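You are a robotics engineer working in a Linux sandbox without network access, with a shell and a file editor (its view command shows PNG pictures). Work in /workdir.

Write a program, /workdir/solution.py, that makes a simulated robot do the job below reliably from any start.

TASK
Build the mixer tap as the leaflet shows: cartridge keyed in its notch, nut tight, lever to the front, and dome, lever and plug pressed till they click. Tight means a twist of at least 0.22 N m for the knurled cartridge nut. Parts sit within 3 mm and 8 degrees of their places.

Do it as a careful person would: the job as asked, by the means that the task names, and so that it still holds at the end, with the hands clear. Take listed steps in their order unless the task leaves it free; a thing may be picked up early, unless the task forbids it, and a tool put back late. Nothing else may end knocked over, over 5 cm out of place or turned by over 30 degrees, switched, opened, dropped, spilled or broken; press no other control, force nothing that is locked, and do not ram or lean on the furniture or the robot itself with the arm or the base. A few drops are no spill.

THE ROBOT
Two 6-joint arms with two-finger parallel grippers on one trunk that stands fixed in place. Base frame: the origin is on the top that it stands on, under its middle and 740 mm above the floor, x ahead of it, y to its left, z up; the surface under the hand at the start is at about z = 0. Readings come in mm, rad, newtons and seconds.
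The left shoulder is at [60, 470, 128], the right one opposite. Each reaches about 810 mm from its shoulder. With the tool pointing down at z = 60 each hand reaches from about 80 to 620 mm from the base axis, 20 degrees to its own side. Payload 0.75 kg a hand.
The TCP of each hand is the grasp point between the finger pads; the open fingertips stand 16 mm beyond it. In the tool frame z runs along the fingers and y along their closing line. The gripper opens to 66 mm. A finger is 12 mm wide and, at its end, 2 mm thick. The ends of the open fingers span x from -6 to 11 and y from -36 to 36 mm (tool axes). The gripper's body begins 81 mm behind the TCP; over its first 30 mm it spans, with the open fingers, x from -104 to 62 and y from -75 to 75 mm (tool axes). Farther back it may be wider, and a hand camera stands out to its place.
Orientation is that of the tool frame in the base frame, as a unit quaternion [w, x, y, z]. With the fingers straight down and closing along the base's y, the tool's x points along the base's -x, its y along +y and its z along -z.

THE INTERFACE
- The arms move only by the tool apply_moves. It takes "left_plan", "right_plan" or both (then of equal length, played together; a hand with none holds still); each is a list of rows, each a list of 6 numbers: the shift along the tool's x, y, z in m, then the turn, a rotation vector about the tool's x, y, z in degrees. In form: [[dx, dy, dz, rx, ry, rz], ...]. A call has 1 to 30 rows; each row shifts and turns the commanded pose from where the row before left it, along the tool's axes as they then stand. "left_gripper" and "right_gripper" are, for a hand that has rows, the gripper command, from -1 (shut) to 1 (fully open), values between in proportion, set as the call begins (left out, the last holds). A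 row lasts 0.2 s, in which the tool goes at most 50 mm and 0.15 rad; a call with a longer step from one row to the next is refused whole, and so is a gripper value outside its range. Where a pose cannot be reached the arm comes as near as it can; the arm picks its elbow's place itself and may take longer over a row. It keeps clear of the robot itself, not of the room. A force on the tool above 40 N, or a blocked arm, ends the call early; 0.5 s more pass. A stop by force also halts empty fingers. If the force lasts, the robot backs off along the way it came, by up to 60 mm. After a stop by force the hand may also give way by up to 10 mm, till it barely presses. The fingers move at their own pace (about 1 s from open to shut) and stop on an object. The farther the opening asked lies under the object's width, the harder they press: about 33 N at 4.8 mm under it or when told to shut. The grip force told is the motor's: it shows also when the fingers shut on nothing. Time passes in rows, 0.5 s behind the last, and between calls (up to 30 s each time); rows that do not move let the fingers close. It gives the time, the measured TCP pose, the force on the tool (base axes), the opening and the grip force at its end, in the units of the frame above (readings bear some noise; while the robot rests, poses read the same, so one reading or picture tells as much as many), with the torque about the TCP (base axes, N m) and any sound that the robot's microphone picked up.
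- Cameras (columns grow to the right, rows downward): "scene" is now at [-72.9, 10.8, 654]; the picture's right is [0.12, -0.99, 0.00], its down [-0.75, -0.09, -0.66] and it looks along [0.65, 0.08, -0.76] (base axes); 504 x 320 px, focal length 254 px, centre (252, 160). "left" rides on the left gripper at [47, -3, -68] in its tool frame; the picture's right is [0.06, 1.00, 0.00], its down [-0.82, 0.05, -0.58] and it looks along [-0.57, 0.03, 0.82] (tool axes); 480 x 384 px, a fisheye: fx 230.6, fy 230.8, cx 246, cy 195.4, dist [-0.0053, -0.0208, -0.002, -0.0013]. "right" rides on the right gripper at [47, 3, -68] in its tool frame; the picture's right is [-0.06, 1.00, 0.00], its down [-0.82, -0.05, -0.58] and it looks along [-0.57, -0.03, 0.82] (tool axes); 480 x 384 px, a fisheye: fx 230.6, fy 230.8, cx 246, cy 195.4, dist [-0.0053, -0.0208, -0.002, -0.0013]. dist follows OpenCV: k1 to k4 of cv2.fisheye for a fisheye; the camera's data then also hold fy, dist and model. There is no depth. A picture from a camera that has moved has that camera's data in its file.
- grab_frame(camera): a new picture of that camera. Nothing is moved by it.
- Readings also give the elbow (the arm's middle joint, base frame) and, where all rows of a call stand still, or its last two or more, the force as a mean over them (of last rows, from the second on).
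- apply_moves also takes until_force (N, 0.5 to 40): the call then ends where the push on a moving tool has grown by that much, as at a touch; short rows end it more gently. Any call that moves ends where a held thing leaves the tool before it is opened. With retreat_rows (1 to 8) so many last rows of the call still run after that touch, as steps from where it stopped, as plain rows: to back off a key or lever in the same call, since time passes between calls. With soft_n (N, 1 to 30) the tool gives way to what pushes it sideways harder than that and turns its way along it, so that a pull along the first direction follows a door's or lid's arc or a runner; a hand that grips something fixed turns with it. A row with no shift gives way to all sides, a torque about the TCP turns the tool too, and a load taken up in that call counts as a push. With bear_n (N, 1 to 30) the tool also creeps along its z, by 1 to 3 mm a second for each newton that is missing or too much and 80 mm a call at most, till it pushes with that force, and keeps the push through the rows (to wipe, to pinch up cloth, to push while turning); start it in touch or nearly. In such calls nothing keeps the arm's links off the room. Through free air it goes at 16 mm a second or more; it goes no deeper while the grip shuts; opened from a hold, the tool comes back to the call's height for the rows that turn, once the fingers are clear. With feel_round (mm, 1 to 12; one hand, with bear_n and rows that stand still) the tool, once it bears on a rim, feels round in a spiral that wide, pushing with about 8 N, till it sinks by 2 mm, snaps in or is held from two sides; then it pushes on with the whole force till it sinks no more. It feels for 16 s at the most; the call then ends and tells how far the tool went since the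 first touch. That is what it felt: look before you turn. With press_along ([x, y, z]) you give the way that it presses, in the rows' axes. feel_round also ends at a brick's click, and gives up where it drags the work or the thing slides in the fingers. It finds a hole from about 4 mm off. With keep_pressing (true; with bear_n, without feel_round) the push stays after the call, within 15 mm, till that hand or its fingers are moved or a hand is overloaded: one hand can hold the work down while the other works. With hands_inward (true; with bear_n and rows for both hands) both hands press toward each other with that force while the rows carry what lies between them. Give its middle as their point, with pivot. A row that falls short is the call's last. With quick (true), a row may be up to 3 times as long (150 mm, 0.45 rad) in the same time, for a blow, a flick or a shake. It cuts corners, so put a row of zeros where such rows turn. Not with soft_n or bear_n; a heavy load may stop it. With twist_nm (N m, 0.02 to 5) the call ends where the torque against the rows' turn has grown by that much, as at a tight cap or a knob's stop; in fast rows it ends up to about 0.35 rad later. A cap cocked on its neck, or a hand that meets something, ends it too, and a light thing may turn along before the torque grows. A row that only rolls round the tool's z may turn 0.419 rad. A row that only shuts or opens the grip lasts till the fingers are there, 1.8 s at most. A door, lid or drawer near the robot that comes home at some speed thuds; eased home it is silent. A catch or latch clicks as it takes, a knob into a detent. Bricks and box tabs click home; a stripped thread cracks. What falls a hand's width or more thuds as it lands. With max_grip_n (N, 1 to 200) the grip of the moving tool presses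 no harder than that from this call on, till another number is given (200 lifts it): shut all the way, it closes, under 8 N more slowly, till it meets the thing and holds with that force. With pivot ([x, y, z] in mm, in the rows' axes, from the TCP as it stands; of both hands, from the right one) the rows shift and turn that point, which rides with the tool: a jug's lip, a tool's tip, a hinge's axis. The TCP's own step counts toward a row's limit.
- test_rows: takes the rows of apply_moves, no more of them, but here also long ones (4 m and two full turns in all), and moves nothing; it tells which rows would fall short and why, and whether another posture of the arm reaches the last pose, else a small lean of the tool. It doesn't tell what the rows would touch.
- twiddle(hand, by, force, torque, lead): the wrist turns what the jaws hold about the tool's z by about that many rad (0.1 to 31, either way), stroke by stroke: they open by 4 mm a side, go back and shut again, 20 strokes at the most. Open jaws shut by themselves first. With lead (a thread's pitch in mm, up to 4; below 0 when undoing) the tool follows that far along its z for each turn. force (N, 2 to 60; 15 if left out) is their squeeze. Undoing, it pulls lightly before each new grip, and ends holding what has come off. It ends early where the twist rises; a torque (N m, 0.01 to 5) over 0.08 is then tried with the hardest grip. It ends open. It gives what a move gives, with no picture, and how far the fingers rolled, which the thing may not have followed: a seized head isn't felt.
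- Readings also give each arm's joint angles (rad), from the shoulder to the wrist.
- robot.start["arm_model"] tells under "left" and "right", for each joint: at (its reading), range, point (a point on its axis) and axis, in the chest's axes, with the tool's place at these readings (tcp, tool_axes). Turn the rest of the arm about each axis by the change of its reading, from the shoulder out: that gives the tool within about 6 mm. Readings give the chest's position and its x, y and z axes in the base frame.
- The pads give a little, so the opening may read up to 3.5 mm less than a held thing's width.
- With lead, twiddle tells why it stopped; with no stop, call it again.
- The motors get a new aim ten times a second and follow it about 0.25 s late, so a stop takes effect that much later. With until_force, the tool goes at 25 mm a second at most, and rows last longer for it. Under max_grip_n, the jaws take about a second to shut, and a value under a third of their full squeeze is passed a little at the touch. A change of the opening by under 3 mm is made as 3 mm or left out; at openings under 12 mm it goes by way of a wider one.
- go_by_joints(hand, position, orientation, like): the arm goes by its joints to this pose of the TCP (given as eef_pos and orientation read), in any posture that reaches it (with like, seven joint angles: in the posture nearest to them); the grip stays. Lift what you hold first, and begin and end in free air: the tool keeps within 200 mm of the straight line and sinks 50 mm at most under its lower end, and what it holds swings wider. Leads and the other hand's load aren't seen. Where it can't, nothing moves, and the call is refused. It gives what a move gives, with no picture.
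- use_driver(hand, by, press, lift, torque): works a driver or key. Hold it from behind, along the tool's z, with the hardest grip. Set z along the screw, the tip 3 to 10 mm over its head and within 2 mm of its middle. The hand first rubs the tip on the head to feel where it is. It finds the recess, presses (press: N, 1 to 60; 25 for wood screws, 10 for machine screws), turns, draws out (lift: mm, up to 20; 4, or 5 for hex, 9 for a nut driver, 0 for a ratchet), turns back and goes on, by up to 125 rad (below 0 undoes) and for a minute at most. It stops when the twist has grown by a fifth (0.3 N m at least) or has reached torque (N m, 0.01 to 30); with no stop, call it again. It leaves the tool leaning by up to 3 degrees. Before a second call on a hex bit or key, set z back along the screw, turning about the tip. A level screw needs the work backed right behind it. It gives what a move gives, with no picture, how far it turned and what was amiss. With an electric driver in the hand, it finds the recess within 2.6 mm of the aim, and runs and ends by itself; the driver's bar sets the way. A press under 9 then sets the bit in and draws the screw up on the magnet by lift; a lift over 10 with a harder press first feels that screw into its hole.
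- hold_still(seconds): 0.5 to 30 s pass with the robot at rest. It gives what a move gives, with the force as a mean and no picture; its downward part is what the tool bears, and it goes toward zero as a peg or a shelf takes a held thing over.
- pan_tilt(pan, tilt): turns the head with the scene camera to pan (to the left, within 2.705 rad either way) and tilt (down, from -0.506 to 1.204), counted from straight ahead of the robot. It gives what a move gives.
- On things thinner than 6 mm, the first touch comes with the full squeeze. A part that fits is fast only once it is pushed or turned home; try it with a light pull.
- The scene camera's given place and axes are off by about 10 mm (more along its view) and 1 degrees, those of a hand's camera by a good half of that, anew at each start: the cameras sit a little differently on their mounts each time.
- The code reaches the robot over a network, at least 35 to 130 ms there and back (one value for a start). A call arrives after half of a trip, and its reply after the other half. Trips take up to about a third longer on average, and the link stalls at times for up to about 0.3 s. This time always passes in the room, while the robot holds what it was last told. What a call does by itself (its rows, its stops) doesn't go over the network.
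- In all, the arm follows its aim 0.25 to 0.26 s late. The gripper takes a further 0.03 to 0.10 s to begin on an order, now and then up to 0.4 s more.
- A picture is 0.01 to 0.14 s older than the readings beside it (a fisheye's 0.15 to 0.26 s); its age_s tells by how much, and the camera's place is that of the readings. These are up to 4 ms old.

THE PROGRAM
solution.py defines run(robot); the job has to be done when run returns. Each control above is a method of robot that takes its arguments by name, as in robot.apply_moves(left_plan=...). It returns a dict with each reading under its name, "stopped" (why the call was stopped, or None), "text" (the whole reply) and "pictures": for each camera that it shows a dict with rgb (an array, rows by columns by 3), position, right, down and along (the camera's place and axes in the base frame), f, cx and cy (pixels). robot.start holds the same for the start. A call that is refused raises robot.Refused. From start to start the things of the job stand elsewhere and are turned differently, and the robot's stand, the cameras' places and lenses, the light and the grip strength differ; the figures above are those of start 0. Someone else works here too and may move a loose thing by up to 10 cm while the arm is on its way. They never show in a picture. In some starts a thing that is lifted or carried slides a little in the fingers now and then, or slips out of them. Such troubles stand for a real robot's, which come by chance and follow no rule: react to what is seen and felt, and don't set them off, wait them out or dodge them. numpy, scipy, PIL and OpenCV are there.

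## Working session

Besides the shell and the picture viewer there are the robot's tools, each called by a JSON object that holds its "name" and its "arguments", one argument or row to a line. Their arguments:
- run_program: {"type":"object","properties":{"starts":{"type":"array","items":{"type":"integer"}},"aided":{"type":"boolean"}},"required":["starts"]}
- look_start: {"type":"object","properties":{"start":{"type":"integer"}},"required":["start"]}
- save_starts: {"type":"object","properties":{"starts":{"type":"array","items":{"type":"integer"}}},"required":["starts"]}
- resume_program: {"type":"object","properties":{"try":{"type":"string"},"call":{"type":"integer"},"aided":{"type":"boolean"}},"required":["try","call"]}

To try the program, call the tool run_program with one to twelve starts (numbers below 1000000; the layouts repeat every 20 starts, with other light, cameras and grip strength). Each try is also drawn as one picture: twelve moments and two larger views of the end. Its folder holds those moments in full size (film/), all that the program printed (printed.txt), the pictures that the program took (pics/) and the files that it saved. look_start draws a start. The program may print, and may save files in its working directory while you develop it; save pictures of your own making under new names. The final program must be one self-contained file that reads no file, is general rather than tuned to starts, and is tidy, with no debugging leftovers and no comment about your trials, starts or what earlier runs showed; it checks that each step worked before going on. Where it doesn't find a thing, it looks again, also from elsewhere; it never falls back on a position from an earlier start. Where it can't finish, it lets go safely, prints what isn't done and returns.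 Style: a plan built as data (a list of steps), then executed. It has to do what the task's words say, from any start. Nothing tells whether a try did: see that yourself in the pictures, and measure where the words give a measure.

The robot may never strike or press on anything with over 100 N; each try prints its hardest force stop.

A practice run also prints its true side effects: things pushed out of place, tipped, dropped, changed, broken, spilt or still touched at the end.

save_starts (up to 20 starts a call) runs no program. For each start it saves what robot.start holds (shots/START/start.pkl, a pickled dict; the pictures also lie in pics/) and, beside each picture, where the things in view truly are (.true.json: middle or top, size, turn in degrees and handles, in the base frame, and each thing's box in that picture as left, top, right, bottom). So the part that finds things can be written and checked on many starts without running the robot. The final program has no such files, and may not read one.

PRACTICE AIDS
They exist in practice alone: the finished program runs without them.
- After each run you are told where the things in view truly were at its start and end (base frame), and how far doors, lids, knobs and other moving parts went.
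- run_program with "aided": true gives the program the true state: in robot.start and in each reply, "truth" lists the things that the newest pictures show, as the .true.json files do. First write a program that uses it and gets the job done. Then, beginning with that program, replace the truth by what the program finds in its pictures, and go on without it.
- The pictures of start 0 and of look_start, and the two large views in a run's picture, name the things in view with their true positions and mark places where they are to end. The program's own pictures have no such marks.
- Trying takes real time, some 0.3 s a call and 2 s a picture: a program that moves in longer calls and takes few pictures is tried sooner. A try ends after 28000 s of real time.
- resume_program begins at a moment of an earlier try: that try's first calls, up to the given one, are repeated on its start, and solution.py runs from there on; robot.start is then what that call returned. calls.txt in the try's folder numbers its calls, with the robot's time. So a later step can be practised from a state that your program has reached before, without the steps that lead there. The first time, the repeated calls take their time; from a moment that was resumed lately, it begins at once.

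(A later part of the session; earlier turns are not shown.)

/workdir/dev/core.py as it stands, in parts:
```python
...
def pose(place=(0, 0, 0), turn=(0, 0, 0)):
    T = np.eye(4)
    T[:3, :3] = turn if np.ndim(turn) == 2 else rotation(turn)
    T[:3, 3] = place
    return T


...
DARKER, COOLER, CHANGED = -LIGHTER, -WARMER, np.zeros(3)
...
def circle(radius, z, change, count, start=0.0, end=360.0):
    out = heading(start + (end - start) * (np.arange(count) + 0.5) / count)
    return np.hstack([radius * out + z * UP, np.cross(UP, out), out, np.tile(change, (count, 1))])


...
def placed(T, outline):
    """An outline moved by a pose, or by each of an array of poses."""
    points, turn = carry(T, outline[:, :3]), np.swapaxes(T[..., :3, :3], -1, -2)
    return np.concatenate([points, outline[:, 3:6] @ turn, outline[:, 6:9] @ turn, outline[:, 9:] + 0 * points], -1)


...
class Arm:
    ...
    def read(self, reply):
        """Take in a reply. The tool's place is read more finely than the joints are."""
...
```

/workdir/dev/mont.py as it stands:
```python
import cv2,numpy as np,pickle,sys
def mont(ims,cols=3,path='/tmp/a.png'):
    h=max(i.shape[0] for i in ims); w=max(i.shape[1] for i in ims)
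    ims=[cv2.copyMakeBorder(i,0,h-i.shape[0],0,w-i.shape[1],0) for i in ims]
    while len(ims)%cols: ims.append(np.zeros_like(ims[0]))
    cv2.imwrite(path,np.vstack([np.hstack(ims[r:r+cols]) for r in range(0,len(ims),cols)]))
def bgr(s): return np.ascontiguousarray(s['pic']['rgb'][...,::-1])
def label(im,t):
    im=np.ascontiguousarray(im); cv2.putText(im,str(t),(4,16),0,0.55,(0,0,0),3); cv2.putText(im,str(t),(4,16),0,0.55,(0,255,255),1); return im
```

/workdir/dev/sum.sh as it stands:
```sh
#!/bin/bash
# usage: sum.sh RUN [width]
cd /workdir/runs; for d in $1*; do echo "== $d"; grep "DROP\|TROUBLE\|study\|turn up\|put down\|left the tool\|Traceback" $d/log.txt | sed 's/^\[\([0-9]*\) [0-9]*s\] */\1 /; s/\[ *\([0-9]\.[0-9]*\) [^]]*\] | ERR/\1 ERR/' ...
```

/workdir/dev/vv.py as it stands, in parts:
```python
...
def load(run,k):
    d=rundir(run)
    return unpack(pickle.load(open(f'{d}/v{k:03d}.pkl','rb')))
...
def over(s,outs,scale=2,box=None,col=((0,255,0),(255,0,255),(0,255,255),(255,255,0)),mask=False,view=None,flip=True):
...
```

{"name": "run_program", "arguments": {
  "starts": [69,70,71,72,73,74,75,76],
  "aided": true
}}

```text
start 69: the program ran to its end; ended at 998 s after 698 calls; force stops 1, the hardest at 43 N; side effects: none; picture: runs/047_start69/film.png
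truly, at the start (base frame, mm): black base ring middle [245.0, 145.0, 26.0], turned -90.0 degrees; white slide ring middle [245.0, 240.0, 23.0], turned -90.0 degrees; white slide ring middle [330.0, 200.0, 23.0], turned -90.0 degrees; swivel spout middle [420.0, 187.0, 60.0], turned 90.0 degrees; blue tap cartridge middle [261.0, -122.0, 47.0], turned -77.0 degrees; knurled cartridge nut middle [264.0, -198.0, 22.0], turned 163.0 degrees; chrome dome middle [330.0, -125.0, 35.0], turned -90.0 degrees; tap lever middle [420.0, -93.0, 37.0], turned 0.0 degrees; red lever plug middle [330.0, -215.0, 19.0], turned -90.0 degrees; tap body middle [275.0, 10.0, 68.0], turned -90.0 degrees; tap parts board middle [330.0, 10.0, 28.0], turned -90.0 degrees; mixer tap leaflet middle [590.0, -39.0, 133.0], turned -89.0 degrees; blue work t-shirt middle [378.0, 479.0, 54.0], its own corners (two of the hem, then the upper outer ends) [[467.0, 449.0, 2.0], [418.0, 468.0, 1.0], [481.0, 540.0, 16.0], [451.0, 522.0, 5.0]], the middle of its top edge [349.0, 484.0, 98.0], 10% lying open; folded blue t-shirt middle [391.0, -447.0, 29.0], turned -89.0 degrees; folded blue t-shirt middle [397.0, -443.0, 9.0], turned -91.0 degrees
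truly, at the end (base frame, mm): black base ring middle [274.0, 9.0, 30.0], turned -99.0 degrees; white slide ring middle [275.0, 8.0, 95.0], turned -89.0 degrees; white slide ring middle [274.0, 9.0, 39.0], turned -75.0 degrees; swivel spout middle [273.0, -63.0, 84.0], turned -90.0 degrees; blue tap cartridge middle [272.0, 9.0, 126.0], turned -91.0 degrees; knurled cartridge nut middle [274.0, 9.0, 125.0], turned 168.0 degrees; chrome dome middle [274.0, 9.0, 122.0], turned -90.0 degrees; tap lever middle [237.0, 7.0, 167.0], turned -88.0 degrees; red lever plug middle [274.0, 9.0, 173.0], turned -70.0 degrees; blue work t-shirt middle [378.0, 479.0, 54.0], its own corners (two of the hem, then the upper outer ends) [[467.0, 449.0, 2.0], [418.0, 468.0, 1.0], [481.0, 540.0, 16.0], [451.0, 522.0, 5.0]], the middle of its top edge [349.0, 484.0, 98.0], 10% lying open; folded blue t-shirt middle [391.0, -447.0, 29.0], turned -89.0 degrees; folded blue t-shirt middle [397.0, -443.0, 9.0], turned -91.0 degrees; tap body middle [274.0, 9.0, 68.0], turned -90.0 degrees; tap parts board middle [330.0, 9.0, 28.0], turned -90.0 degrees
cartridge: dropped on purpose
dome: dropped on purpose

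start 70: the program ran to its end; ended at 755 s after 545 calls; force stops 0; side effects: none; picture: runs/047_start70/film.png
truly, at the start (base frame, mm): black base ring middle [245.0, 95.0, 26.0], turned -90.0 degrees; white slide ring middle [245.0, 190.0, 23.0], turned -90.0 degrees; white slide ring middle [330.0, 150.0, 23.0], turned -90.0 degrees; swivel spout middle [420.0, 137.0, 60.0], turned 90.0 degrees; blue tap cartridge middle [226.0, -174.0, 47.0], turned 144.0 degrees; knurled cartridge nut middle [245.0, -260.0, 22.0], turned -90.0 degrees; chrome dome middle [330.0, -175.0, 35.0], turned -90.0 degrees; tap lever middle [420.0, -143.0, 37.0], turned 0.0 degrees; red lever plug middle [330.0, -265.0, 19.0], turned -90.0 degrees; tap body middle [275.0, -40.0, 68.0], turned -90.0 degrees; tap parts board middle [330.0, -40.0, 28.0], turned -90.0 degrees; mixer tap leaflet middle [650.0, 31.0, 133.0], turned -89.0 degrees; folded blue t-shirt middle [391.0, -497.0, 29.0], turned -89.0 degrees; folded blue t-shirt middle [397.0, -493.0, 9.0], turned -91.0 degrees
truly, at the end (base frame, mm): black base ring middle [275.0, -40.0, 30.0], turned -101.0 degrees; white slide ring middle [275.0, -41.0, 95.0], turned -74.0 degrees; white slide ring middle [275.0, -40.0, 39.0], turned -71.0 degrees; swivel spout middle [274.0, -111.0, 84.0], turned -90.0 degrees; blue tap cartridge middle [273.0, -40.0, 126.0], turned -91.0 degrees; knurled cartridge nut middle [275.0, -40.0, 125.0], turned -35.0 degrees; chrome dome middle [275.0, -40.0, 122.0], turned -71.0 degrees; tap lever middle [238.0, -39.0, 167.0], turned -90.0 degrees; red lever plug middle [275.0, -40.0, 173.0], turned -61.0 degrees; blue work t-shirt middle [378.0, 429.0, 54.0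], its own corners (two of the hem, then the upper outer ends) [[467.0, 399.0, 2.0], [418.0, 418.0, 1.0], [481.0, 490.0, 16.0], [451.0, 472.0, 5.0]], the middle of its top edge [348.0, 434.0, 98.0], 10% lying open; folded blue t-shirt middle [391.0, -497.0, 29.0], turned -89.0 degrees; folded blue t-shirt middle [397.0, -493.0, 9.0], turned -91.0 degrees; tap body middle [275.0, -40.0, 68.0], turned -90.0 degrees; tap parts board middle [330.0, -40.0, 28.0], turned -90.0 degrees
nut: dropped on purpose

start 71: the program ran to its end; ended at 1673 s after 1045 calls; force stops 0; side effects: none; picture: runs/047_start71/film.png
truly, at the start (base frame, mm): black base ring middle [245.0, 145.0, 26.0], turned -90.0 degrees; white slide ring middle [245.0, 240.0, 23.0], turned -90.0 degrees; white slide ring middle [330.0, 200.0, 23.0], turned -90.0 degrees; swivel spout middle [420.0, 187.0, 60.0], turned 90.0 degrees; blue tap cartridge middle [244.0, -116.0, 47.0], turned -55.0 degrees; knurled cartridge nut middle [245.0, -210.0, 22.0], turned -90.0 degrees; chrome dome middle [330.0, -125.0, 35.0], turned -90.0 degrees; tap lever middle [440.0, -57.0, 31.0], turned 157.0 degrees; red lever plug middle [330.0, -215.0, 19.0], turned -90.0 degrees; tap body middle [275.0, 10.0, 68.0], turned -90.0 degrees; tap parts board middle [330.0, 10.0, 28.0], turned -90.0 degrees; folded blue t-shirt middle [391.0, -447.0, 29.0], turned -89.0 degrees; folded blue t-shirt middle [397.0, -443.0, 9.0], turned -91.0 degrees; mixer tap leaflet middle [653.0, 28.0, 133.0], turned -94.0 degrees; blue work t-shirt middle [378.0, 479.0, 54.0], its own corners (two of the hem, then the upper outer ends) [[467.0, 449.0, 2.0], [418.0, 468.0, 1.0], [481.0, 540.0, 16.0],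 [451.0, 522.0, 5.0]], the middle of its top edge [349.0, 484.0, 98.0], 10% lying open
truly, at the end (base frame, mm): black base ring middle [276.0, 9.0, 30.0], turned -92.0 degrees; white slide ring middle [276.0, 8.0, 95.0], turned -91.0 degrees; white slide ring middle [276.0, 9.0, 39.0], turned -92.0 degrees; swivel spout middle [274.0, -62.0, 84.0], turned -91.0 degrees; chrome dome middle [275.0, 9.0, 122.0], turned 152.0 degrees; tap lever middle [238.0, 11.0, 167.0], turned -92.0 degrees; red lever plug middle [275.0, 9.0, 173.0], turned -67.0 degrees; blue work t-shirt middle [378.0, 479.0, 54.0], its own corners (two of the hem, then the upper outer ends) [[467.0, 449.0, 2.0], [418.0, 468.0, 1.0], [481.0, 540.0, 16.0], [451.0, 522.0, 5.0]], the middle of its top edge [349.0, 484.0, 98.0], 10% lying open; folded blue t-shirt middle [391.0, -448.0, 29.0], turned -89.0 degrees; folded blue t-shirt middle [397.0, -443.0, 9.0], turned -91.0 degrees; tap body middle [275.0, 9.0, 68.0], turned -90.0 degrees; tap parts board middle [330.0, 10.0, 28.0], turned -90.0 degrees
cartridge: dropped on purpose
nut: dropped on purpose
dome: dropped on purpose

start 72: the program ran to its end; ended at 1257 s after 851 calls; force stops 0; side effects: none; picture: runs/047_start72/film.png
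truly, at the start (base frame, mm): black base ring middle [245.0, 195.0, 26.0], turned -90.0 degrees; white slide ring middle [245.0, 290.0, 23.0], turned -90.0 degrees; white slide ring middle [330.0, 250.0, 23.0], turned -90.0 degrees; swivel spout middle [420.0, 237.0, 60.0], turned 90.0 degrees; blue tap cartridge middle [244.0, -66.0, 47.0], turned -55.0 degrees; knurled cartridge nut middle [245.0, -160.0, 22.0], turned -90.0 degrees; chrome dome middle [330.0, -75.0, 35.0], turned -90.0 degrees; tap lever middle [420.0, -43.0, 37.0], turned 0.0 degrees; red lever plug middle [336.0, -159.0, 19.0], turned 77.0 degrees; tap body middle [275.0, 60.0, 68.0], turned -90.0 degrees; tap parts board middle [330.0, 60.0, 28.0], turned -90.0 degrees; mixer tap leaflet middle [591.0, 21.0, 133.0], turned -95.0 degrees; folded blue t-shirt middle [391.0, -397.0, 29.0], turned -89.0 degrees; folded blue t-shirt middle [397.0, -393.0, 9.0], turned -91.0 degrees; blue work t-shirt middle [378.0, 529.0, 54.0], its own corners (two of the hem, then the upper outer ends) [[467.0, 499.0, 2.0], [418.0, 518.0, 1.0], [481.0, 590.0, 16.0], [451.0, 572.0, 5.0]], the middle of its top edge [349.0, 534.0, 98.0], 10% lying open
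truly, at the end (base frame, mm): black base ring middle [275.0, 60.0, 30.0], turned -92.0 degrees; white slide ring middle [275.0, 59.0, 95.0], turned -86.0 degrees; white slide ring middle [275.0, 60.0, 39.0], turned -92.0 degrees; swivel spout middle [274.0, -12.0, 84.0], turned -90.0 degrees; chrome dome middle [275.0, 59.0, 122.0], turned -163.0 degrees; tap lever middle [238.0, 59.0, 167.0], turned -90.0 degrees; red lever plug middle [275.0, 59.0, 173.0], turned 106.0 degrees; blue work t-shirt middle [378.0, 529.0, 54.0], its own corners (two of the hem, then the upper outer ends) [[467.0, 499.0, 2.0], [418.0, 518.0, 1.0], [481.0, 590.0, 16.0], [451.0, 572.0, 5.0]], the middle of its top edge [349.0, 534.0, 98.0], 10% lying open; folded blue t-shirt middle [391.0, -397.0, 29.0], turned -89.0 degrees; folded blue t-shirt middle [397.0, -393.0, 9.0], turned -91.0 degrees; tap body middle [275.0, 59.0, 68.0], turned -90.0 degrees; tap parts board middle [330.0, 60.0, 28.0], turned -90.0 degrees
cartridge: the cartridge has slipped out of the hand
nut: the nut has slipped out of the hand
dome: dropped on purpose

start 73: the program ran to its end; ended at 961 s after 647 calls; force stops 0; side effects: none; picture: runs/047_start73/film.png
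truly, at the start (base frame, mm): black base ring middle [245.0, 195.0, 26.0], turned -90.0 degrees; white slide ring middle [245.0, 290.0, 23.0], turned -90.0 degrees; white slide ring middle [330.0, 250.0, 23.0], turned -90.0 degrees; swivel spout middle [420.0, 237.0, 60.0], turned 90.0 degrees; blue tap cartridge middle [244.0, -66.0, 47.0], turned -55.0 degrees; knurled cartridge nut middle [245.0, -160.0, 22.0], turned -90.0 degrees; chrome dome middle [330.0, -75.0, 35.0], turned -90.0 degrees; tap lever middle [420.0, -43.0, 37.0], turned 0.0 degrees; red lever plug middle [330.0, -165.0, 19.0], turned -90.0 degrees; tap body middle [275.0, 60.0, 68.0], turned -90.0 degrees; tap parts board middle [330.0, 60.0, 28.0], turned -90.0 degrees; mixer tap leaflet middle [622.0, 80.0, 133.0], turned -89.0 degrees; folded blue t-shirt middle [391.0, -397.0, 29.0], turned -89.0 degrees; folded blue t-shirt middle [397.0, -393.0, 9.0], turned -91.0 degrees
truly, at the end (base frame, mm): black base ring middle [275.0, 60.0, 30.0], turned -93.0 degrees; white slide ring middle [276.0, 60.0, 95.0], turned -102.0 degrees; white slide ring middle [275.0, 60.0, 39.0], turned -93.0 degrees; swivel spout middle [274.0, -12.0, 84.0], turned -90.0 degrees; chrome dome middle [275.0, 60.0, 122.0], turned -166.0 degrees; tap lever middle [238.0, 61.0, 167.0], turned -91.0 degrees; red lever plug middle [275.0, 60.0, 173.0], turned -68.0 degrees; blue work t-shirt middle [378.0, 529.0, 54.0], its own corners (two of the hem, then the upper outer ends) [[467.0, 500.0, 2.0], [418.0, 518.0, 1.0], [481.0, 590.0, 16.0], [451.0, 572.0, 5.0]], the middle of its top edge [348.0, 534.0, 98.0], 10% lying open; folded blue t-shirt middle [391.0, -397.0, 29.0], turned -89.0 degrees; folded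 blue t-shirt middle [397.0, -393.0, 9.0], turned -91.0 degrees; tap body middle [275.0, 60.0, 68.0], turned -90.0 degrees; tap parts board middle [330.0, 60.0, 28.0], turned -90.0 degrees
nut: dropped on purpose
dome: dropped on purpose

start 74: the program ran to its end; ended at 1300 s after 710 calls; force stops 0; side effects: none; picture: runs/047_start74/film.png
truly, at the start (base frame, mm): black base ring middle [245.0, 95.0, 26.0], turned -90.0 degrees; white slide ring middle [245.0, 190.0, 23.0], turned -90.0 degrees; white slide ring middle [330.0, 150.0, 23.0], turned -90.0 degrees; swivel spout middle [420.0, 137.0, 60.0], turned 90.0 degrees; blue tap cartridge middle [244.0, -166.0, 47.0], turned -55.0 degrees; knurled cartridge nut middle [245.0, -260.0, 22.0], turned -90.0 degrees; chrome dome middle [330.0, -175.0, 35.0], turned -90.0 degrees; tap lever middle [420.0, -143.0, 37.0], turned 0.0 degrees; red lever plug middle [315.0, -236.0, 19.0], turned 64.0 degrees; tap body middle [275.0, -40.0, 68.0], turned -90.0 degrees; tap parts board middle [330.0, -40.0, 28.0], turned -90.0 degrees; folded blue t-shirt middle [391.0, -497.0, 29.0], turned -89.0 degrees; folded blue t-shirt middle [397.0, -493.0, 9.0], turned -91.0 degrees; mixer tap leaflet middle [646.0, 58.0, 133.0], turned -93.0 degrees; blue work t-shirt middle [378.0, 429.0, 54.0], its own corners (two of the hem, then the upper outer ends) [[467.0, 399.0, 2.0], [418.0, 418.0, 1.0], [481.0, 490.0, 16.0], [451.0, 472.0, 5.0]], the middle of its top edge [348.0, 434.0, 98.0], 10% lying open
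truly, at the end (base frame, mm): black base ring middle [281.0, -53.0, 40.0], turned -88.0 degrees; white slide ring middle [277.0, -49.0, 105.0], turned -94.0 degrees; white slide ring middle [282.0, -53.0, 49.0], turned -91.0 degrees; swivel spout middle [207.0, -44.0, 88.0], turned 175.0 degrees; blue tap cartridge middle [274.0, -48.0, 136.0], turned -82.0 degrees; knurled cartridge nut middle [275.0, -48.0, 135.0], turned -13.0 degrees; chrome dome middle [395.0, -328.0, 41.0], turned 98.0 degrees; tap lever middle [423.0, -146.0, 35.0], turned 5.0 degrees; red lever plug middle [315.0, -239.0, 19.0], turned 64.0 degrees; blue work t-shirt middle [378.0, 429.0, 54.0], its own corners (two of the hem, then the upper outer ends) [[467.0, 399.0, 2.0], [418.0, 418.0, 1.0], [481.0, 490.0, 16.0], [451.0, 472.0, 5.0]], the middle of its top edge [348.0, 434.0, 98.0], 10% lying open; folded blue t-shirt middle [391.0, -498.0, 29.0], turned -89.0 degrees; folded blue t-shirt middle [397.0, -493.0, 9.0], turned -91.0 degrees; tap body middle [279.0, -51.0, 78.0], turned -82.0 degrees; tap parts board middle [330.0, -43.0, 28.0], turned -90.0 degrees
nut: dropped on purpose
dome: dropped on purpose
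dome: the dome was not gripped across its middle
dome: the dome is nowhere to be seen
dome: the dome was not gripped across its middle
Stopped: the dome could not be fitted. Not done: fitting the dome, fitting the lever, fitting the plug, pointing the spout, pointing the lever.

start 75: the program ran to its end; ended at 1824 s after 1080 calls; force stops 0; side effects: none; picture: runs/047_start75/film.png
truly, at the start (base frame, mm): black base ring middle [245.0, 95.0, 26.0], turned -90.0 degrees; white slide ring middle [245.0, 190.0, 23.0], turned -90.0 degrees; white slide ring middle [330.0, 150.0, 23.0], turned -90.0 degrees; swivel spout middle [420.0, 137.0, 60.0], turned 90.0 degrees; blue tap cartridge middle [231.0, -171.0, 47.0], turned -19.0 degrees; knurled cartridge nut middle [245.0, -260.0, 22.0], turned -90.0 degrees; chrome dome middle [330.0, -175.0, 35.0], turned -90.0 degrees; tap lever middle [420.0, -143.0, 37.0], turned 0.0 degrees; red lever plug middle [330.0, -265.0, 19.0], turned -90.0 degrees; tap body middle [275.0, -40.0, 68.0], turned -90.0 degrees; tap parts board middle [330.0, -40.0, 28.0], turned -90.0 degrees; folded blue t-shirt middle [391.0, -497.0, 29.0], turned -89.0 degrees; folded blue t-shirt middle [397.0, -493.0, 9.0], turned -91.0 degrees; mixer tap leaflet middle [652.0, 20.0, 133.0], turned -91.0 degrees; blue work t-shirt middle [378.0, 429.0, 54.0], its own corners (two of the hem, then the upper outer ends) [[467.0, 399.0, 2.0], [418.0, 418.0, 1.0], [481.0, 490.0, 16.0], [451.0, 472.0, 5.0]], the middle of its top edge [348.0, 434.0, 98.0], 10% lying open
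truly, at the end (base frame, mm): black base ring middle [275.0, -40.0, 30.0], turned -31.0 degrees; white slide ring middle [275.0, -40.0, 95.0], turned -67.0 degrees; white slide ring middle [275.0, -40.0, 39.0], turned -30.0 degrees; swivel spout middle [274.0, -111.0, 84.0], turned -91.0 degrees; blue tap cartridge middle [273.0, -40.0, 126.0], turned -89.0 degrees; knurled cartridge nut middle [275.0, -40.0, 125.0], turned 120.0 degrees; chrome dome middle [275.0, -40.0, 122.0], turned -87.0 degrees; tap lever middle [237.0, -40.0, 167.0], turned -91.0 degrees; red lever plug middle [274.0, -40.0, 173.0], turned -61.0 degrees; blue work t-shirt middle [378.0, 429.0, 54.0], its own corners (two of the hem, then the upper outer ends) [[467.0, 399.0, 2.0], [418.0, 418.0, 1.0], [481.0, 490.0, 16.0], [451.0, 472.0, 5.0]], the middle of its top edge [348.0, 434.0, 98.0], 10% lying open; folded blue t-shirt middle [391.0, -497.0, 29.0], turned -89.0 degrees; folded blue t-shirt middle [397.0, -493.0, 9.0], turned -91.0 degrees; tap body middle [275.0, -40.0, 68.0], turned -90.0 degrees; tap parts board middle [330.0, -40.0, 28.0], turned -90.0 degrees
cartridge: dropped on purpose
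nut: dropped on purpose
dome: dropped on purpose
dome: the dome is no longer where it was
dome: a pose is out of reach

start 76: the program ran to its end; ended at 1385 s after 916 calls; force stops 0; side effects: none; picture: runs/047_start76/film.png
truly, at the start (base frame, mm): black base ring middle [245.0, 95.0, 26.0], turned -90.0 degrees; white slide ring middle [245.0, 190.0, 23.0], turned -90.0 degrees; white slide ring middle [330.0, 150.0, 23.0], turned -90.0 degrees; swivel spout middle [420.0, 137.0, 60.0], turned 90.0 degrees; blue tap cartridge middle [244.0, -166.0, 47.0], turned -55.0 degrees; knurled cartridge nut middle [245.0, -260.0, 22.0], turned -90.0 degrees; chrome dome middle [330.0, -175.0, 35.0], turned -90.0 degrees; tap lever middle [420.0, -125.0, 31.0], turned -159.0 degrees; red lever plug middle [324.0, -280.0, 19.0], turned 50.0 degrees; tap body middle [275.0, -40.0, 68.0], turned -90.0 degrees; tap parts board middle [330.0, -40.0, 28.0], turned -90.0 degrees; mixer tap leaflet middle [636.0, 37.0, 133.0], turned -82.0 degrees; folded blue t-shirt middle [391.0, -497.0, 29.0], turned -89.0 degrees; folded blue t-shirt middle [397.0, -493.0, 9.0], turned -91.0 degrees; blue work t-shirt middle [378.0, 429.0, 54.0], its own corners (two of the hem, then the upper outer ends) [[467.0, 399.0, 2.0], [418.0, 418.0, 1.0], [481.0, 490.0, 16.0], [451.0, 472.0, 5.0]], the middle of its top edge [348.0, 434.0, 98.0], 10% lying open
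truly, at the end (base frame, mm): black base ring middle [275.0, -40.0, 30.0], turned -96.0 degrees; white slide ring middle [276.0, -40.0, 95.0], turned -94.0 degrees; white slide ring middle [275.0, -39.0, 39.0], turned -86.0 degrees; swivel spout middle [274.0, -111.0, 84.0], turned -90.0 degrees; chrome dome middle [275.0, -39.0, 122.0], turned 25.0 degrees; tap lever middle [238.0, -41.0, 167.0], turned -87.0 degrees; red lever plug middle [274.0, -39.0, 173.0], turned 69.0 degrees; blue work t-shirt middle [378.0, 429.0, 54.0], its own corners (two of the hem, then the upper outer ends) [[467.0, 399.0, 2.0], [418.0, 418.0, 1.0], [481.0, 490.0, 16.0], [451.0, 472.0, 5.0]], the middle of its top edge [348.0, 434.0, 98.0], 10% lying open; folded blue t-shirt middle [391.0, -497.0, 29.0], turned -89.0 degrees; folded blue t-shirt middle [397.0, -493.0, 9.0], turned -91.0 degrees; tap body middle [275.0, -39.0, 68.0], turned -90.0 degrees; tap parts board middle [330.0, -40.0, 28.0], turned -90.0 degrees
cartridge: dropped on purpose
cartridge: the cartridge has slipped out of the hand
nut: dropped on purpose
dome: dropped on purpose
plug: the plug is no longer where it was
```

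```bash
cd /workdir; bash dev/sum.sh 047 150 40
```

```text
== 047_start69
216 DROP cartridge [ -9.33 -106.87 146.53]
217 TROUBLE cartridge dropped on purpose
297 study cartridge 3 [ 7.14 -165.86 28.6 ] tilt 90 0.64 ERR [ 0.7 -0. -1.2] tilt 90 dyaw -89
297 turn up cartridge right cost 137 tilt 90 lean 36 room [1.76 1. 3.38]
312 put down cartridge [ -33.66 -146.16 16.76] tilt 9 lean 47
328 study cartridge 3 [ -33.58 -147.55 47.05] tilt 0 0.67 ERR [ 0.6 -0.4 0.1] tilt 0 dyaw 0
502 DROP dome [ 68.07 -113.27 184.13]
503 TROUBLE dome dropped on purpose
550 study dome 3 [ 90.45 -130.91 34.9 ] tilt 0 0.66 ERR [ 1.5 1.1 -0.2] tilt 0
== 047_start70
250 DROP nut [-13.76 -96.23 183. ]
251 TROUBLE nut dropped on purpose
296 study nut 3 [ 13.74 -119.53 22.27] tilt 1 0.55 ERR [-0.3 0.5 0.2] tilt 0
== 047_start71
262 DROP cartridge [-19.45 -81.36 145.5 ]
263 TROUBLE cartridge dropped on purpose
311 study cartridge 3 [-0.81 -2.46 90.09] tilt 175 0.19 ERR [ 16.2 130.2 62.1] tilt 90 dyaw 71
351 study cartridge 3 [ -13.86 -131.87 29.44] tilt 90 0.58 ERR [-0.7 0.8 0.7] tilt 90 dyaw -90
351 turn up cartridge right cost 232 tilt 90 lean 8 room [0.75 1. 6.16]
366 put down cartridge [ 3.33 -141.11 29. ] tilt 90 lean 7
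381 study cartridge 3 [ -29.76 -146.61 29.13] tilt 90 0.64 ERR [-0.1 0.9 -0.2] tilt 90 dyaw -91
381 turn up cartridge right cost 100 tilt 90 lean 45 room [10.85 3.67 4.69]
396 put down cartridge [ -32.42 -121.11 13.01] tilt 4 lean 42
411 study cartridge 3 [ -30.04 -119.9 46.92] tilt 1 0.62 ERR [ 0.4 0.7 -0.1] tilt 0 dyaw -1
476 DROP nut [ -3.35 -18.44 183. ]
477 TROUBLE nut dropped on purpose
526 study nut 3 [ -3.35 2.12 117.19] tilt 22 0.18 ERR [-7.3 83.1 88.1] tilt 160
566 study nut 3 [ 3.3 -79.53 28.83] tilt 160 0.64 ERR [-0.7 1.4 -0.1] tilt 160
566 turn up nut right cost 283 tilt 160 lean 57 room [7.14 inf 1.02]
582 put down nut [ -20.45 -240.95 36.58] tilt 90 lean 36
597 study nut 3 [ -28.66 -237.21 37.49] tilt 89 0.61 ERR [ 0.4 -0.2 0.5] tilt 90
597 turn up nut right cost 74 tilt 89 lean 44 room [28.03 inf 14.72]
615 put down nut [ -27.98 -240.19 17.15] tilt 12 lean 33
629 study nut 3 [ -29.09 -240.76 21.55] tilt 1 0.62 ERR [-0.1 0.2 -0.5] tilt 0
741 DROP dome [ 29.88 -77.73 183.67]
742 TROUBLE dome dropped on purpose
790 study dome 3 [ 0.44 3.8 116.35] tilt 156 0.2 ERR [-80.6 286.8 76.4] tilt 90
830 study dome 3 [ 0.75 0.05 50.2 ] tilt 177 0.35 ERR [-80.2 283.1 10.2] tilt 90
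839 study dome 3 [-254.95 -5.13 66.91] tilt 81 0.33 ERR [-335.9 277.9 26.9] tilt 90
852 study dome 3 [ 81.45 -282.08 39.95] tilt 90 0.54 ERR [ 0.4 0.9 -0.1] tilt 90
852 turn up dome right cost 87 tilt 90 lean 45 room [7.36 inf 7.68]
871 put down dome [ 146.76 -241.5 16.45] tilt 9 lean 35
885 study dome 3 [ 148. -241.03 35.19] tilt 0 0.65 ERR [ 0. -0. 0.1] tilt 0
== 047_start72
215 >> apply_moves {} stopped in row 9 (left hand): the held thing left the tool; the commanded pose is now the measured one | stopped in row 9 (left 
215 TROUBLE cartridge the cartridge has slipped out of the hand
295 study cartridge 3 [ -32.96 -140.71 29.18] tilt 90 0.57 ERR [-0.4 -0.5 -0.1] tilt 90 dyaw -90
295 turn up cartridge right cost 101 tilt 90 lean 35 room [9.84 1.99 5.81]
310 put down cartridge [ -35.16 -121.26 14.32] tilt 9 lean 47
326 study cartridge 3 [ -33.79 -121.18 46.72] tilt 0 0.6 ERR [ 0.9 -1.2 -0.3] tilt 0 dyaw 0
398 >> apply_moves {} stopped in row 6 (right hand): the held thing left the tool; the commanded pose is now the measured one | stopped in row 6 (righ
398 TROUBLE nut the nut has slipped out of the hand
448 study nut 3 [ -30.2 -221.38 21.54] tilt 1 0.63 ERR [-0.2 -0.4 -0.6] tilt 0
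549 DROP dome [ 16.61 -41.68 183.66]
550 TROUBLE dome dropped on purpose
595 study dome 3 [ -1.04 1.15 108.19] tilt 172 0.24 ERR [-45. 139.2 73.2] tilt 180
635 study dome 3 [ 44.52 -137.13 34.7 ] tilt 179 0.56 ERR [ 0.5 0.9 -0.2] tilt 180
635 turn up dome right cost 264 tilt 179 lean 54 room [ 8.4 inf 18.11]
650 put down dome [ 52.97 -148.04 40.94] tilt 90 lean 34
664 study dome 3 [ 32.68 -151.26 41.39] tilt 89 0.6 ERR [-0.3 -0.3 0.4] tilt 90
664 turn up dome right cost 76 tilt 89 lean 54 room [21.98 inf 19.19]
682 put down dome [ 62.52 -147.47 16.46] tilt 9 lean 26
696 study dome 3 [ 61.02 -148.51 35.3 ] tilt 0 0.56 ERR [0. 0.5 0.2] tilt 0
== 047_start73
243 DROP nut [ -20.84 -156.13 183. ]
244 TROUBLE nut dropped on purpose
287 study nut 3 [ -21.81 -155.1 21.7 ] tilt 0 0.65 ERR [ 0.2 -0.1 -0.4] tilt 0
386 DROP dome [ 37.72 -91.96 183.66]
387 TROUBLE dome dropped on purpose
429 study dome 3 [ 22.82 -186.08 35.35] tilt 180 0.57 ERR [-0.2 -0.1 0.4] tilt 180
429 turn up dome right cost 261 tilt 180 lean 55 room [16.73 inf 18.96]
444 put down dome [ -11.2 -196.66 40.92] tilt 90 lean 36
458 study dome 3 [ -27.72 -213.87 40.24] tilt 90 0.7 ERR [ 0.3 -0.8 0.2] tilt 90
458 turn up dome right cost 86 tilt 90 lean 35 room [24.63 inf 15.18]
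473 put down dome [ -28.5 -183.24 16.45] tilt 9 lean 45
487 study dome 3 [ -28.23 -182.98 35.45] tilt 0 0.71 ERR [-0.2 0. 0.4] tilt 0
== 047_start74
276 DROP nut [ -18.12 -118.62 183. ]
277 TROUBLE nut dropped on purpose
320 study nut 3 [ 11. -147.27 21.79] tilt 1 0.66 ERR [ 0. -0.3 -0.3] tilt 0
419 DROP dome [ 36.32 -75.68 181.9 ]
420 TROUBLE dome dropped on purpose
466 study dome 3 [ -0.58 -1.01 106.51] tilt 174 0.24 ERR [-119.6 284. 65.6] tilt 90
466 turn up dome left cost 269 tilt 174 lean 49 room [ 3.96 inf 77.96]
483 TROUBLE dome the dome was not gripped across its middle
483 put down dome [ 52.97 118.03 40.94] tilt 90 lean 35
484 >> apply_moves {} stopped in row 8 (left hand): the held thing left the tool; the commanded pose is now the measured one | stopped in row 8 (left 
530 study dome 3 [ -8.93 -0.02 109.98] tilt 171 0.25 ERR [-127.9 285. 69. ] tilt 90
577 study dome 3 [-261.04 48.61 61.58] tilt 160 0.35 ERR [-380. 333.6 20.6] tilt 90
591 study dome 3 [-268.28 23.36 57.48] tilt 156 0.35 ERR [-387.3 308.4 16.5] tilt 90
605 study dome 3 [-33.56 46.17 53.18] tilt 88 0.25 ERR [-152.6 331.2 12.2] tilt 90
615 study dome 3 [-270.19 51.75 48.1 ] tilt 145 0.31 ERR [-389.2 336.7 7.1] tilt 90
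638 study dome 3 [ 89.03 -296.43 41.21] tilt 127 0.18 ERR [-30. -11.4 0.2] tilt 90
645 study dome 3 [ 128.91 -295.87 41.39] tilt 97 0.26 ERR [ 9.9 -10.8 0.4] tilt 90
645 TROUBLE dome the dome is nowhere to be seen
688 study dome 3 [ -9.3 -0.43 109.44] tilt 168 0.27 ERR [-128.3 284.6 68.5] tilt 90
688 turn up dome right cost 262 tilt 168 lean 53 room [ 4.12 inf 61.51]
699 TROUBLE dome the dome was not gripped across its middle
700 put down dome [ -9.16 -159.85 40.95] tilt 90 lean 24
Stopped: the dome could not be fitted. Not done: fitting the dome, fitting the lever, fitting the plug, pointing the spout, pointing the lever.
== 047_start75
196 DROP cartridge [ -35.99 -104.71 145.22]
197 TROUBLE cartridge dropped on purpose
276 study cartridge 3 [ 5.3 -147.61 28.43] tilt 90 0.62 ERR [ 0.3 0.3 -0.9] tilt 90 dyaw -91
276 turn up cartridge right cost 159 tilt 90 lean 26 room [1.08 1.82 3.65]
294 put down cartridge [ -35.29 -149.54 14.8 ] tilt 9 lean 57
309 study cartridge 3 [ -32.19 -152.01 46.85] tilt 1 0.61 ERR [ 0.8 0.2 -0.1] tilt 0 dyaw -1
374 DROP nut [ -7.3 -53.46 183. ]
375 TROUBLE nut dropped on purpose
419 study nut 3 [ -0.84 -0.19 113.04] tilt 156 0.17 ERR [ 13.1 154.8 91.1] tilt 180
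463 study nut 3 [ -13.98 -154.23 20.53] tilt 179 0.59 ERR [ 0. 0.8 -1.4] tilt 180
463 turn up nut right cost 262 tilt 179 lean 55 room [11.35 inf 4.19]
482 put down nut [ -20.73 -237.5 36.7 ] tilt 90 lean 31
485 put down nut [ -20.74 -237.46 36.7 ] tilt 90 lean 39
500 study nut 3 [ -25.91 -242.14 36.97] tilt 91 0.61 ERR [ 1.2 -0.1 -0. ] tilt 90
500 turn up nut right cost 77 tilt 91 lean 46 room [18.28 inf 12.43]
515 put down nut [ -27.98 -239.83 17.16] tilt 12 lean 34
529 study nut 3 [ -27.95 -237.22 20.97] tilt 3 0.54 ERR [ 1.1 -0.2 -1.1] tilt 0
632 DROP dome [ 27.16 -60.95 182.53]
633 TROUBLE dome dropped on purpose
676 study dome 3 [ -3.5 -7.03 130.18] tilt 150 0.23 ERR [ 41.5 181.9 89.2] tilt 90
720 study dome 3 [-268.5 27.83 56.09] tilt 159 0.29 ERR [-223.5 216.8 15.1] tilt 90
729 study dome 3 [-261.89 53.62 31.5 ] tilt 134 0.45 ERR [-216.9 242.6 -9.5] tilt 90
729 turn up dome left cost 182 tilt 134 lean 53 room [11.89 inf 2.33]
737 TROUBLE dome the dome is no longer where it was
814 study dome 3 [-280.1 43.84 21.5 ] tilt 179 0.32 ERR [-235.1 232.8 -19.4] tilt 90
823 study dome 3 [-274.72 39.24 68.24] tilt 148 0.36 ERR [-229.7 228.3 27.3] tilt 90
831 study dome 3 [-232.45 33.99 38.64] tilt 60 0.29 ERR [-187.4 223. -2.4] tilt 90
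833 TROUBLE dome a pose is out of reach
878 study dome 3 [ -1.49 -6.54 124.8 ] tilt 153 0.23 ERR [ 43.5 182.4 83.8] tilt 90
921 study dome 3 [ -43.57 -187.52 41.22] tilt 87 0.51 ERR [1.4 1.4 0.2] tilt 90
921 turn up dome right cost 88 tilt 87 lean 44 room [16.4 inf 10.4]
939 put down dome [ -27.44 -237.5 16.46] tilt 9 lean 36
954 study dome 3 [ -27.29 -239.08 35.07] tilt 1 0.6 ERR [ 0.7 -0.1 0. ] tilt 0
== 047_start76
185 DROP cartridge [-21.1 -88.22 146.06]
186 TROUBLE cartridge dropped on purpose
266 study cartridge 3 [ 37.67 -190.21 29.4 ] tilt 90 0.65 ERR [0.9 0.5 0.8] tilt 90 dyaw -90
266 turn up cartridge right cost 149 tilt 90 lean 27 room [0.51 1. 3.44]
281 put down cartridge [ 119.42 -185.27 14.3 ] tilt 9 lean 55
298 study cartridge 3 [ 117.68 -196.41 47.42] tilt 0 0.58 ERR [0.2 0.2 0.4] tilt 0 dyaw 0
312 >> apply_moves {} stopped in row 3 (right hand): the held thing left the tool; the commanded pose is now the measured one | stopped in row 3 (righ
312 TROUBLE cartridge the cartridge has slipped out of the hand
358 study cartridge 3 [ 116.67 -196.04 47.08] tilt 1 0.62 ERR [ 0.3 -0.5 0.1] tilt 0 dyaw -1
418 DROP nut [ -20.03 -136.41 183. ]
419 TROUBLE nut dropped on purpose
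464 study nut 3 [ -30.11 -151.49 21.5 ] tilt 1 0.67 ERR [-0.1 0.5 -0.6] tilt 0
566 DROP dome [ 36.6 -95.2 183.1]
567 TROUBLE dome dropped on purpose
610 study dome 3 [ -10.72 -167.31 35. ] tilt 179 0.55 ERR [ 0.3 -0.3 0.1] tilt 180
610 turn up dome right cost 261 tilt 179 lean 54 room [22.78 inf 18.6 ]
625 put down dome [ -11.06 -166.86 40.95] tilt 90 lean 34
639 study dome 3 [ -30.63 -177.11 41.07] tilt 90 0.62 ERR [ 0.4 -0.1 0.1] tilt 90
639 turn up dome right cost 84 tilt 90 lean 35 room [43.71 inf 18.11]
654 put down dome [ -24.22 -235.95 20.79] tilt 18 lean 45
668 study dome 3 [ -22.07 -234.76 34.88] tilt 0 0.62 ERR [-0.1 -0.8 -0.2] tilt 0
774 TROUBLE plug the plug is no longer where it was
818 study plug 3 [ 15.65 -151.55 19.26] tilt 1 0.76 ERR [-0.4 -0.5 0.3] tilt 0
```

View /workdir/runs/047_start74/film.png

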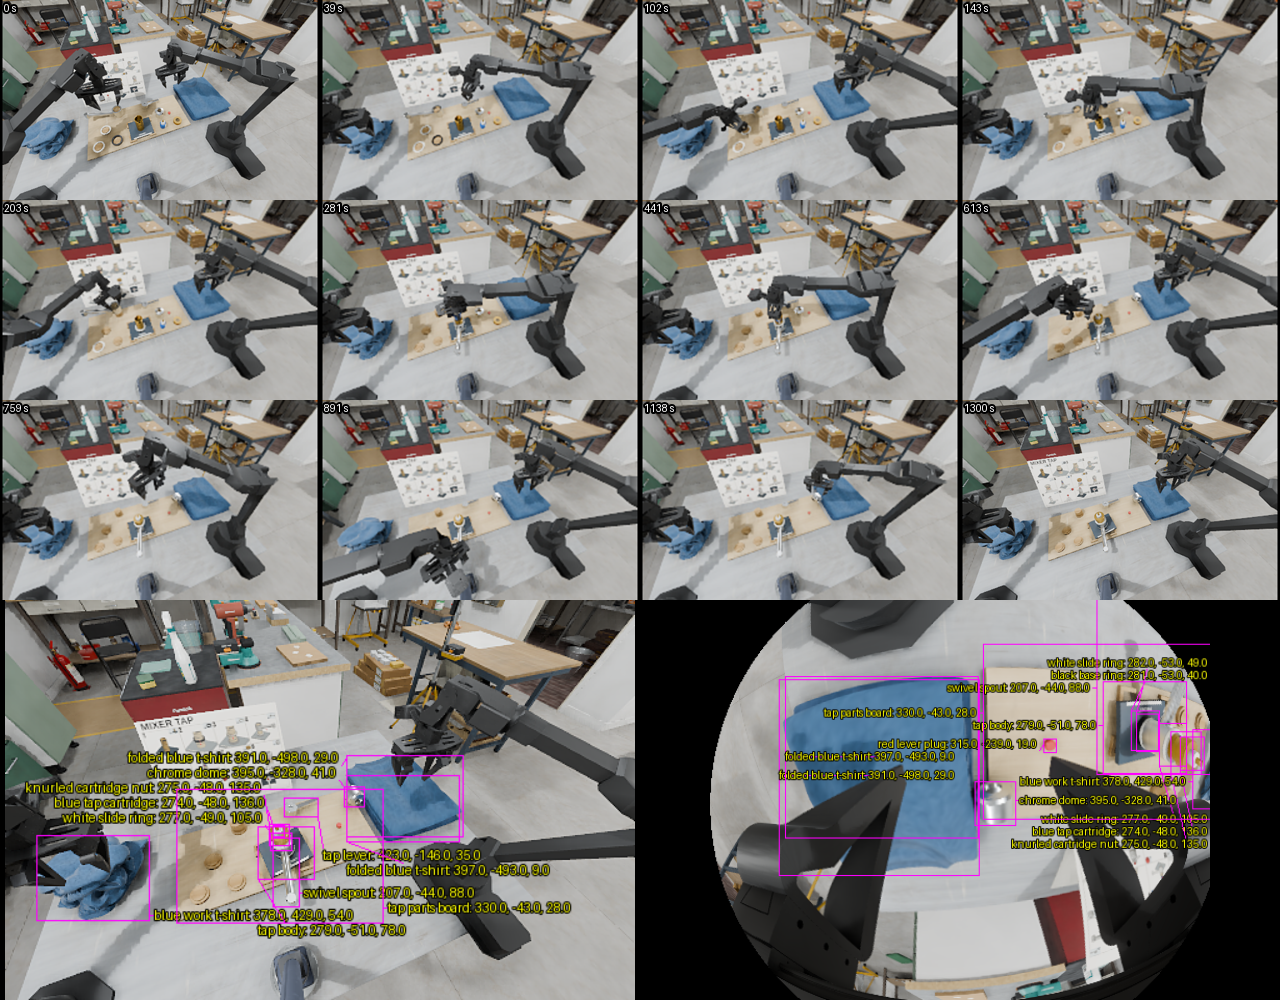

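```bash
cd /workdir; grep -n "^\[7[12][0-9] .*look\|^\[72[0-9] .*study" runs/047_start75/log.txt | cut -c1-200 | tail -9; grep "study dome" runs/047_start74/log.txt | cut -c1-200;  cat > /tmp/t.py <<'E'
import sys; sys.path.insert(0,'/workdir/dev')
from vv import *
import re
ks=[int(m) for m in re.findall(r'\[7[12]\d \d+s\] look (\d+)',open('/workdir/runs/047_start75/log.txt').read())][-6:]
ims=[]
for k in ks:
    s=load('047_start75',k)
    ims.append(over(s,[placed(pose((-275,40,0)),circle(60,0,CHANGED,40)),placed(pose((-275,40,0)),circle(40,100,CHANGED,40))],1))
cv2.imwrite('/tmp/a.png',np.vstack([np.hstack(ims[:3]),np.hstack(ims[3:])]))
E
python /tmp/t.py
```

```text
635:[711 1105s] look 205 survey (121, 0.75) [ 0.17 -0.28 -0.18 -0.02 -0.02  0.  ]
665:[714 1139s] look 206 survey (130, 0.75) [-0.2  -0.13 -0.08 -0.04  0.06  0.03]
667:[717 1145s] look 207 survey (74, 0.68) [ 0.11 -0.52  0.05 -0.04 -0.03 -0.01]
669:[720 1150s] look 208 survey (52, 0.89) [ 0.19 -0.01 -0.05 -0.02  0.02  0.03]
670:[720 1150s]    study dome 3 [-268.5    27.83   56.09] tilt 159 [  0.29 161.79   0.26 118.46   0.2   59.38   0.18  52.59   0.17 120.07] | ERR [-223.5  216.8   15.1] tilt 90
683:[723 1188s] look 209 survey (149, 0.84) [-0.11  0.03 -0.01 -0.07  0.04  0.05]
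685:[726 1193s] look 210 survey (120, 0.79) [-0.03 -0.05  0.02  0.03 -0.06 -0.07]
687:[729 1195s] look 211 survey (109, 0.76) [-0.04  0.13  0.01  0.03 -0.03 -0.  ]
688:[729 1195s]    study dome 3 [-261.89   53.62   31.5 ] tilt 134 [  0.45 133.73   0.44 124.93   0.37 151.68   0.35 141.06   0.31 120.94] | ERR [-216.9  242.6   -9.5] tilt 90
[466 653s]    study dome 3 [ -0.58  -1.01 106.51] tilt 174 [  0.24 120.8    0.21 122.15   0.19 167.53   0.19 171.62   0.18 177.9 ] | ERR [-119.6  284.    65.6] tilt 90
[530 777s]    study dome 3 [ -8.93  -0.02 109.98] tilt 171 [  0.25 151.35   0.25 147.53   0.25 151.93   0.23 122.44   0.23 148.62] | ERR [-127.9  285.    69. ] tilt 90
[577 892s]    study dome 3 [-261.04   48.61   61.58] tilt 160 [  0.35 160.32   0.29 126.8    0.29 160.69   0.29 106.19   0.28 113.82] | ERR [-380.   333.6   20.6] tilt 90
[591 937s]    study dome 3 [-268.28   23.36   57.48] tilt 156 [  0.35 160.72   0.34 153.09   0.33 119.45   0.33 128.74   0.32 138.73] | ERR [-387.3  308.4   16.5] tilt 90
[605 988s]    study dome 3 [-33.56  46.17  53.18] tilt 88 [  0.25  88.37   0.23  92.52   0.2  116.27   0.16 130.27   0.11 109.33] | ERR [-152.6  331.2   12.2] tilt 90
[615 1030s]    study dome 3 [-270.19   51.75   48.1 ] tilt 145 [  0.31 155.61   0.29 159.5    0.27 170.03   0.25 113.38   0.22 109.55] | ERR [-389.2  336.7    7.1] tilt 90
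[638 1101s]    study dome 3 [  89.03 -296.43   41.21] tilt 127 [  0.18 136.22   0.17  57.54   0.15 119.72   0.14 134.95   0.13 114.3 ] | ERR [-30.  -11.4   0.2] tilt 90
[645 1146s]    study dome 3 [ 128.91 -295.87   41.39] tilt 97 [  0.26 101.21   0.26  61.27   0.23 104.8    0.23 103.86   0.23  90.39] | ERR [  9.9 -10.8   0.4] tilt 90
[688 1246s]    study dome 3 [ -9.3   -0.43 109.44] tilt 168 [  0.27 148.79   0.25 151.08   0.23 114.41   0.21 146.24   0.21 161.79] | ERR [-128.3  284.6   68.5] tilt 90
```

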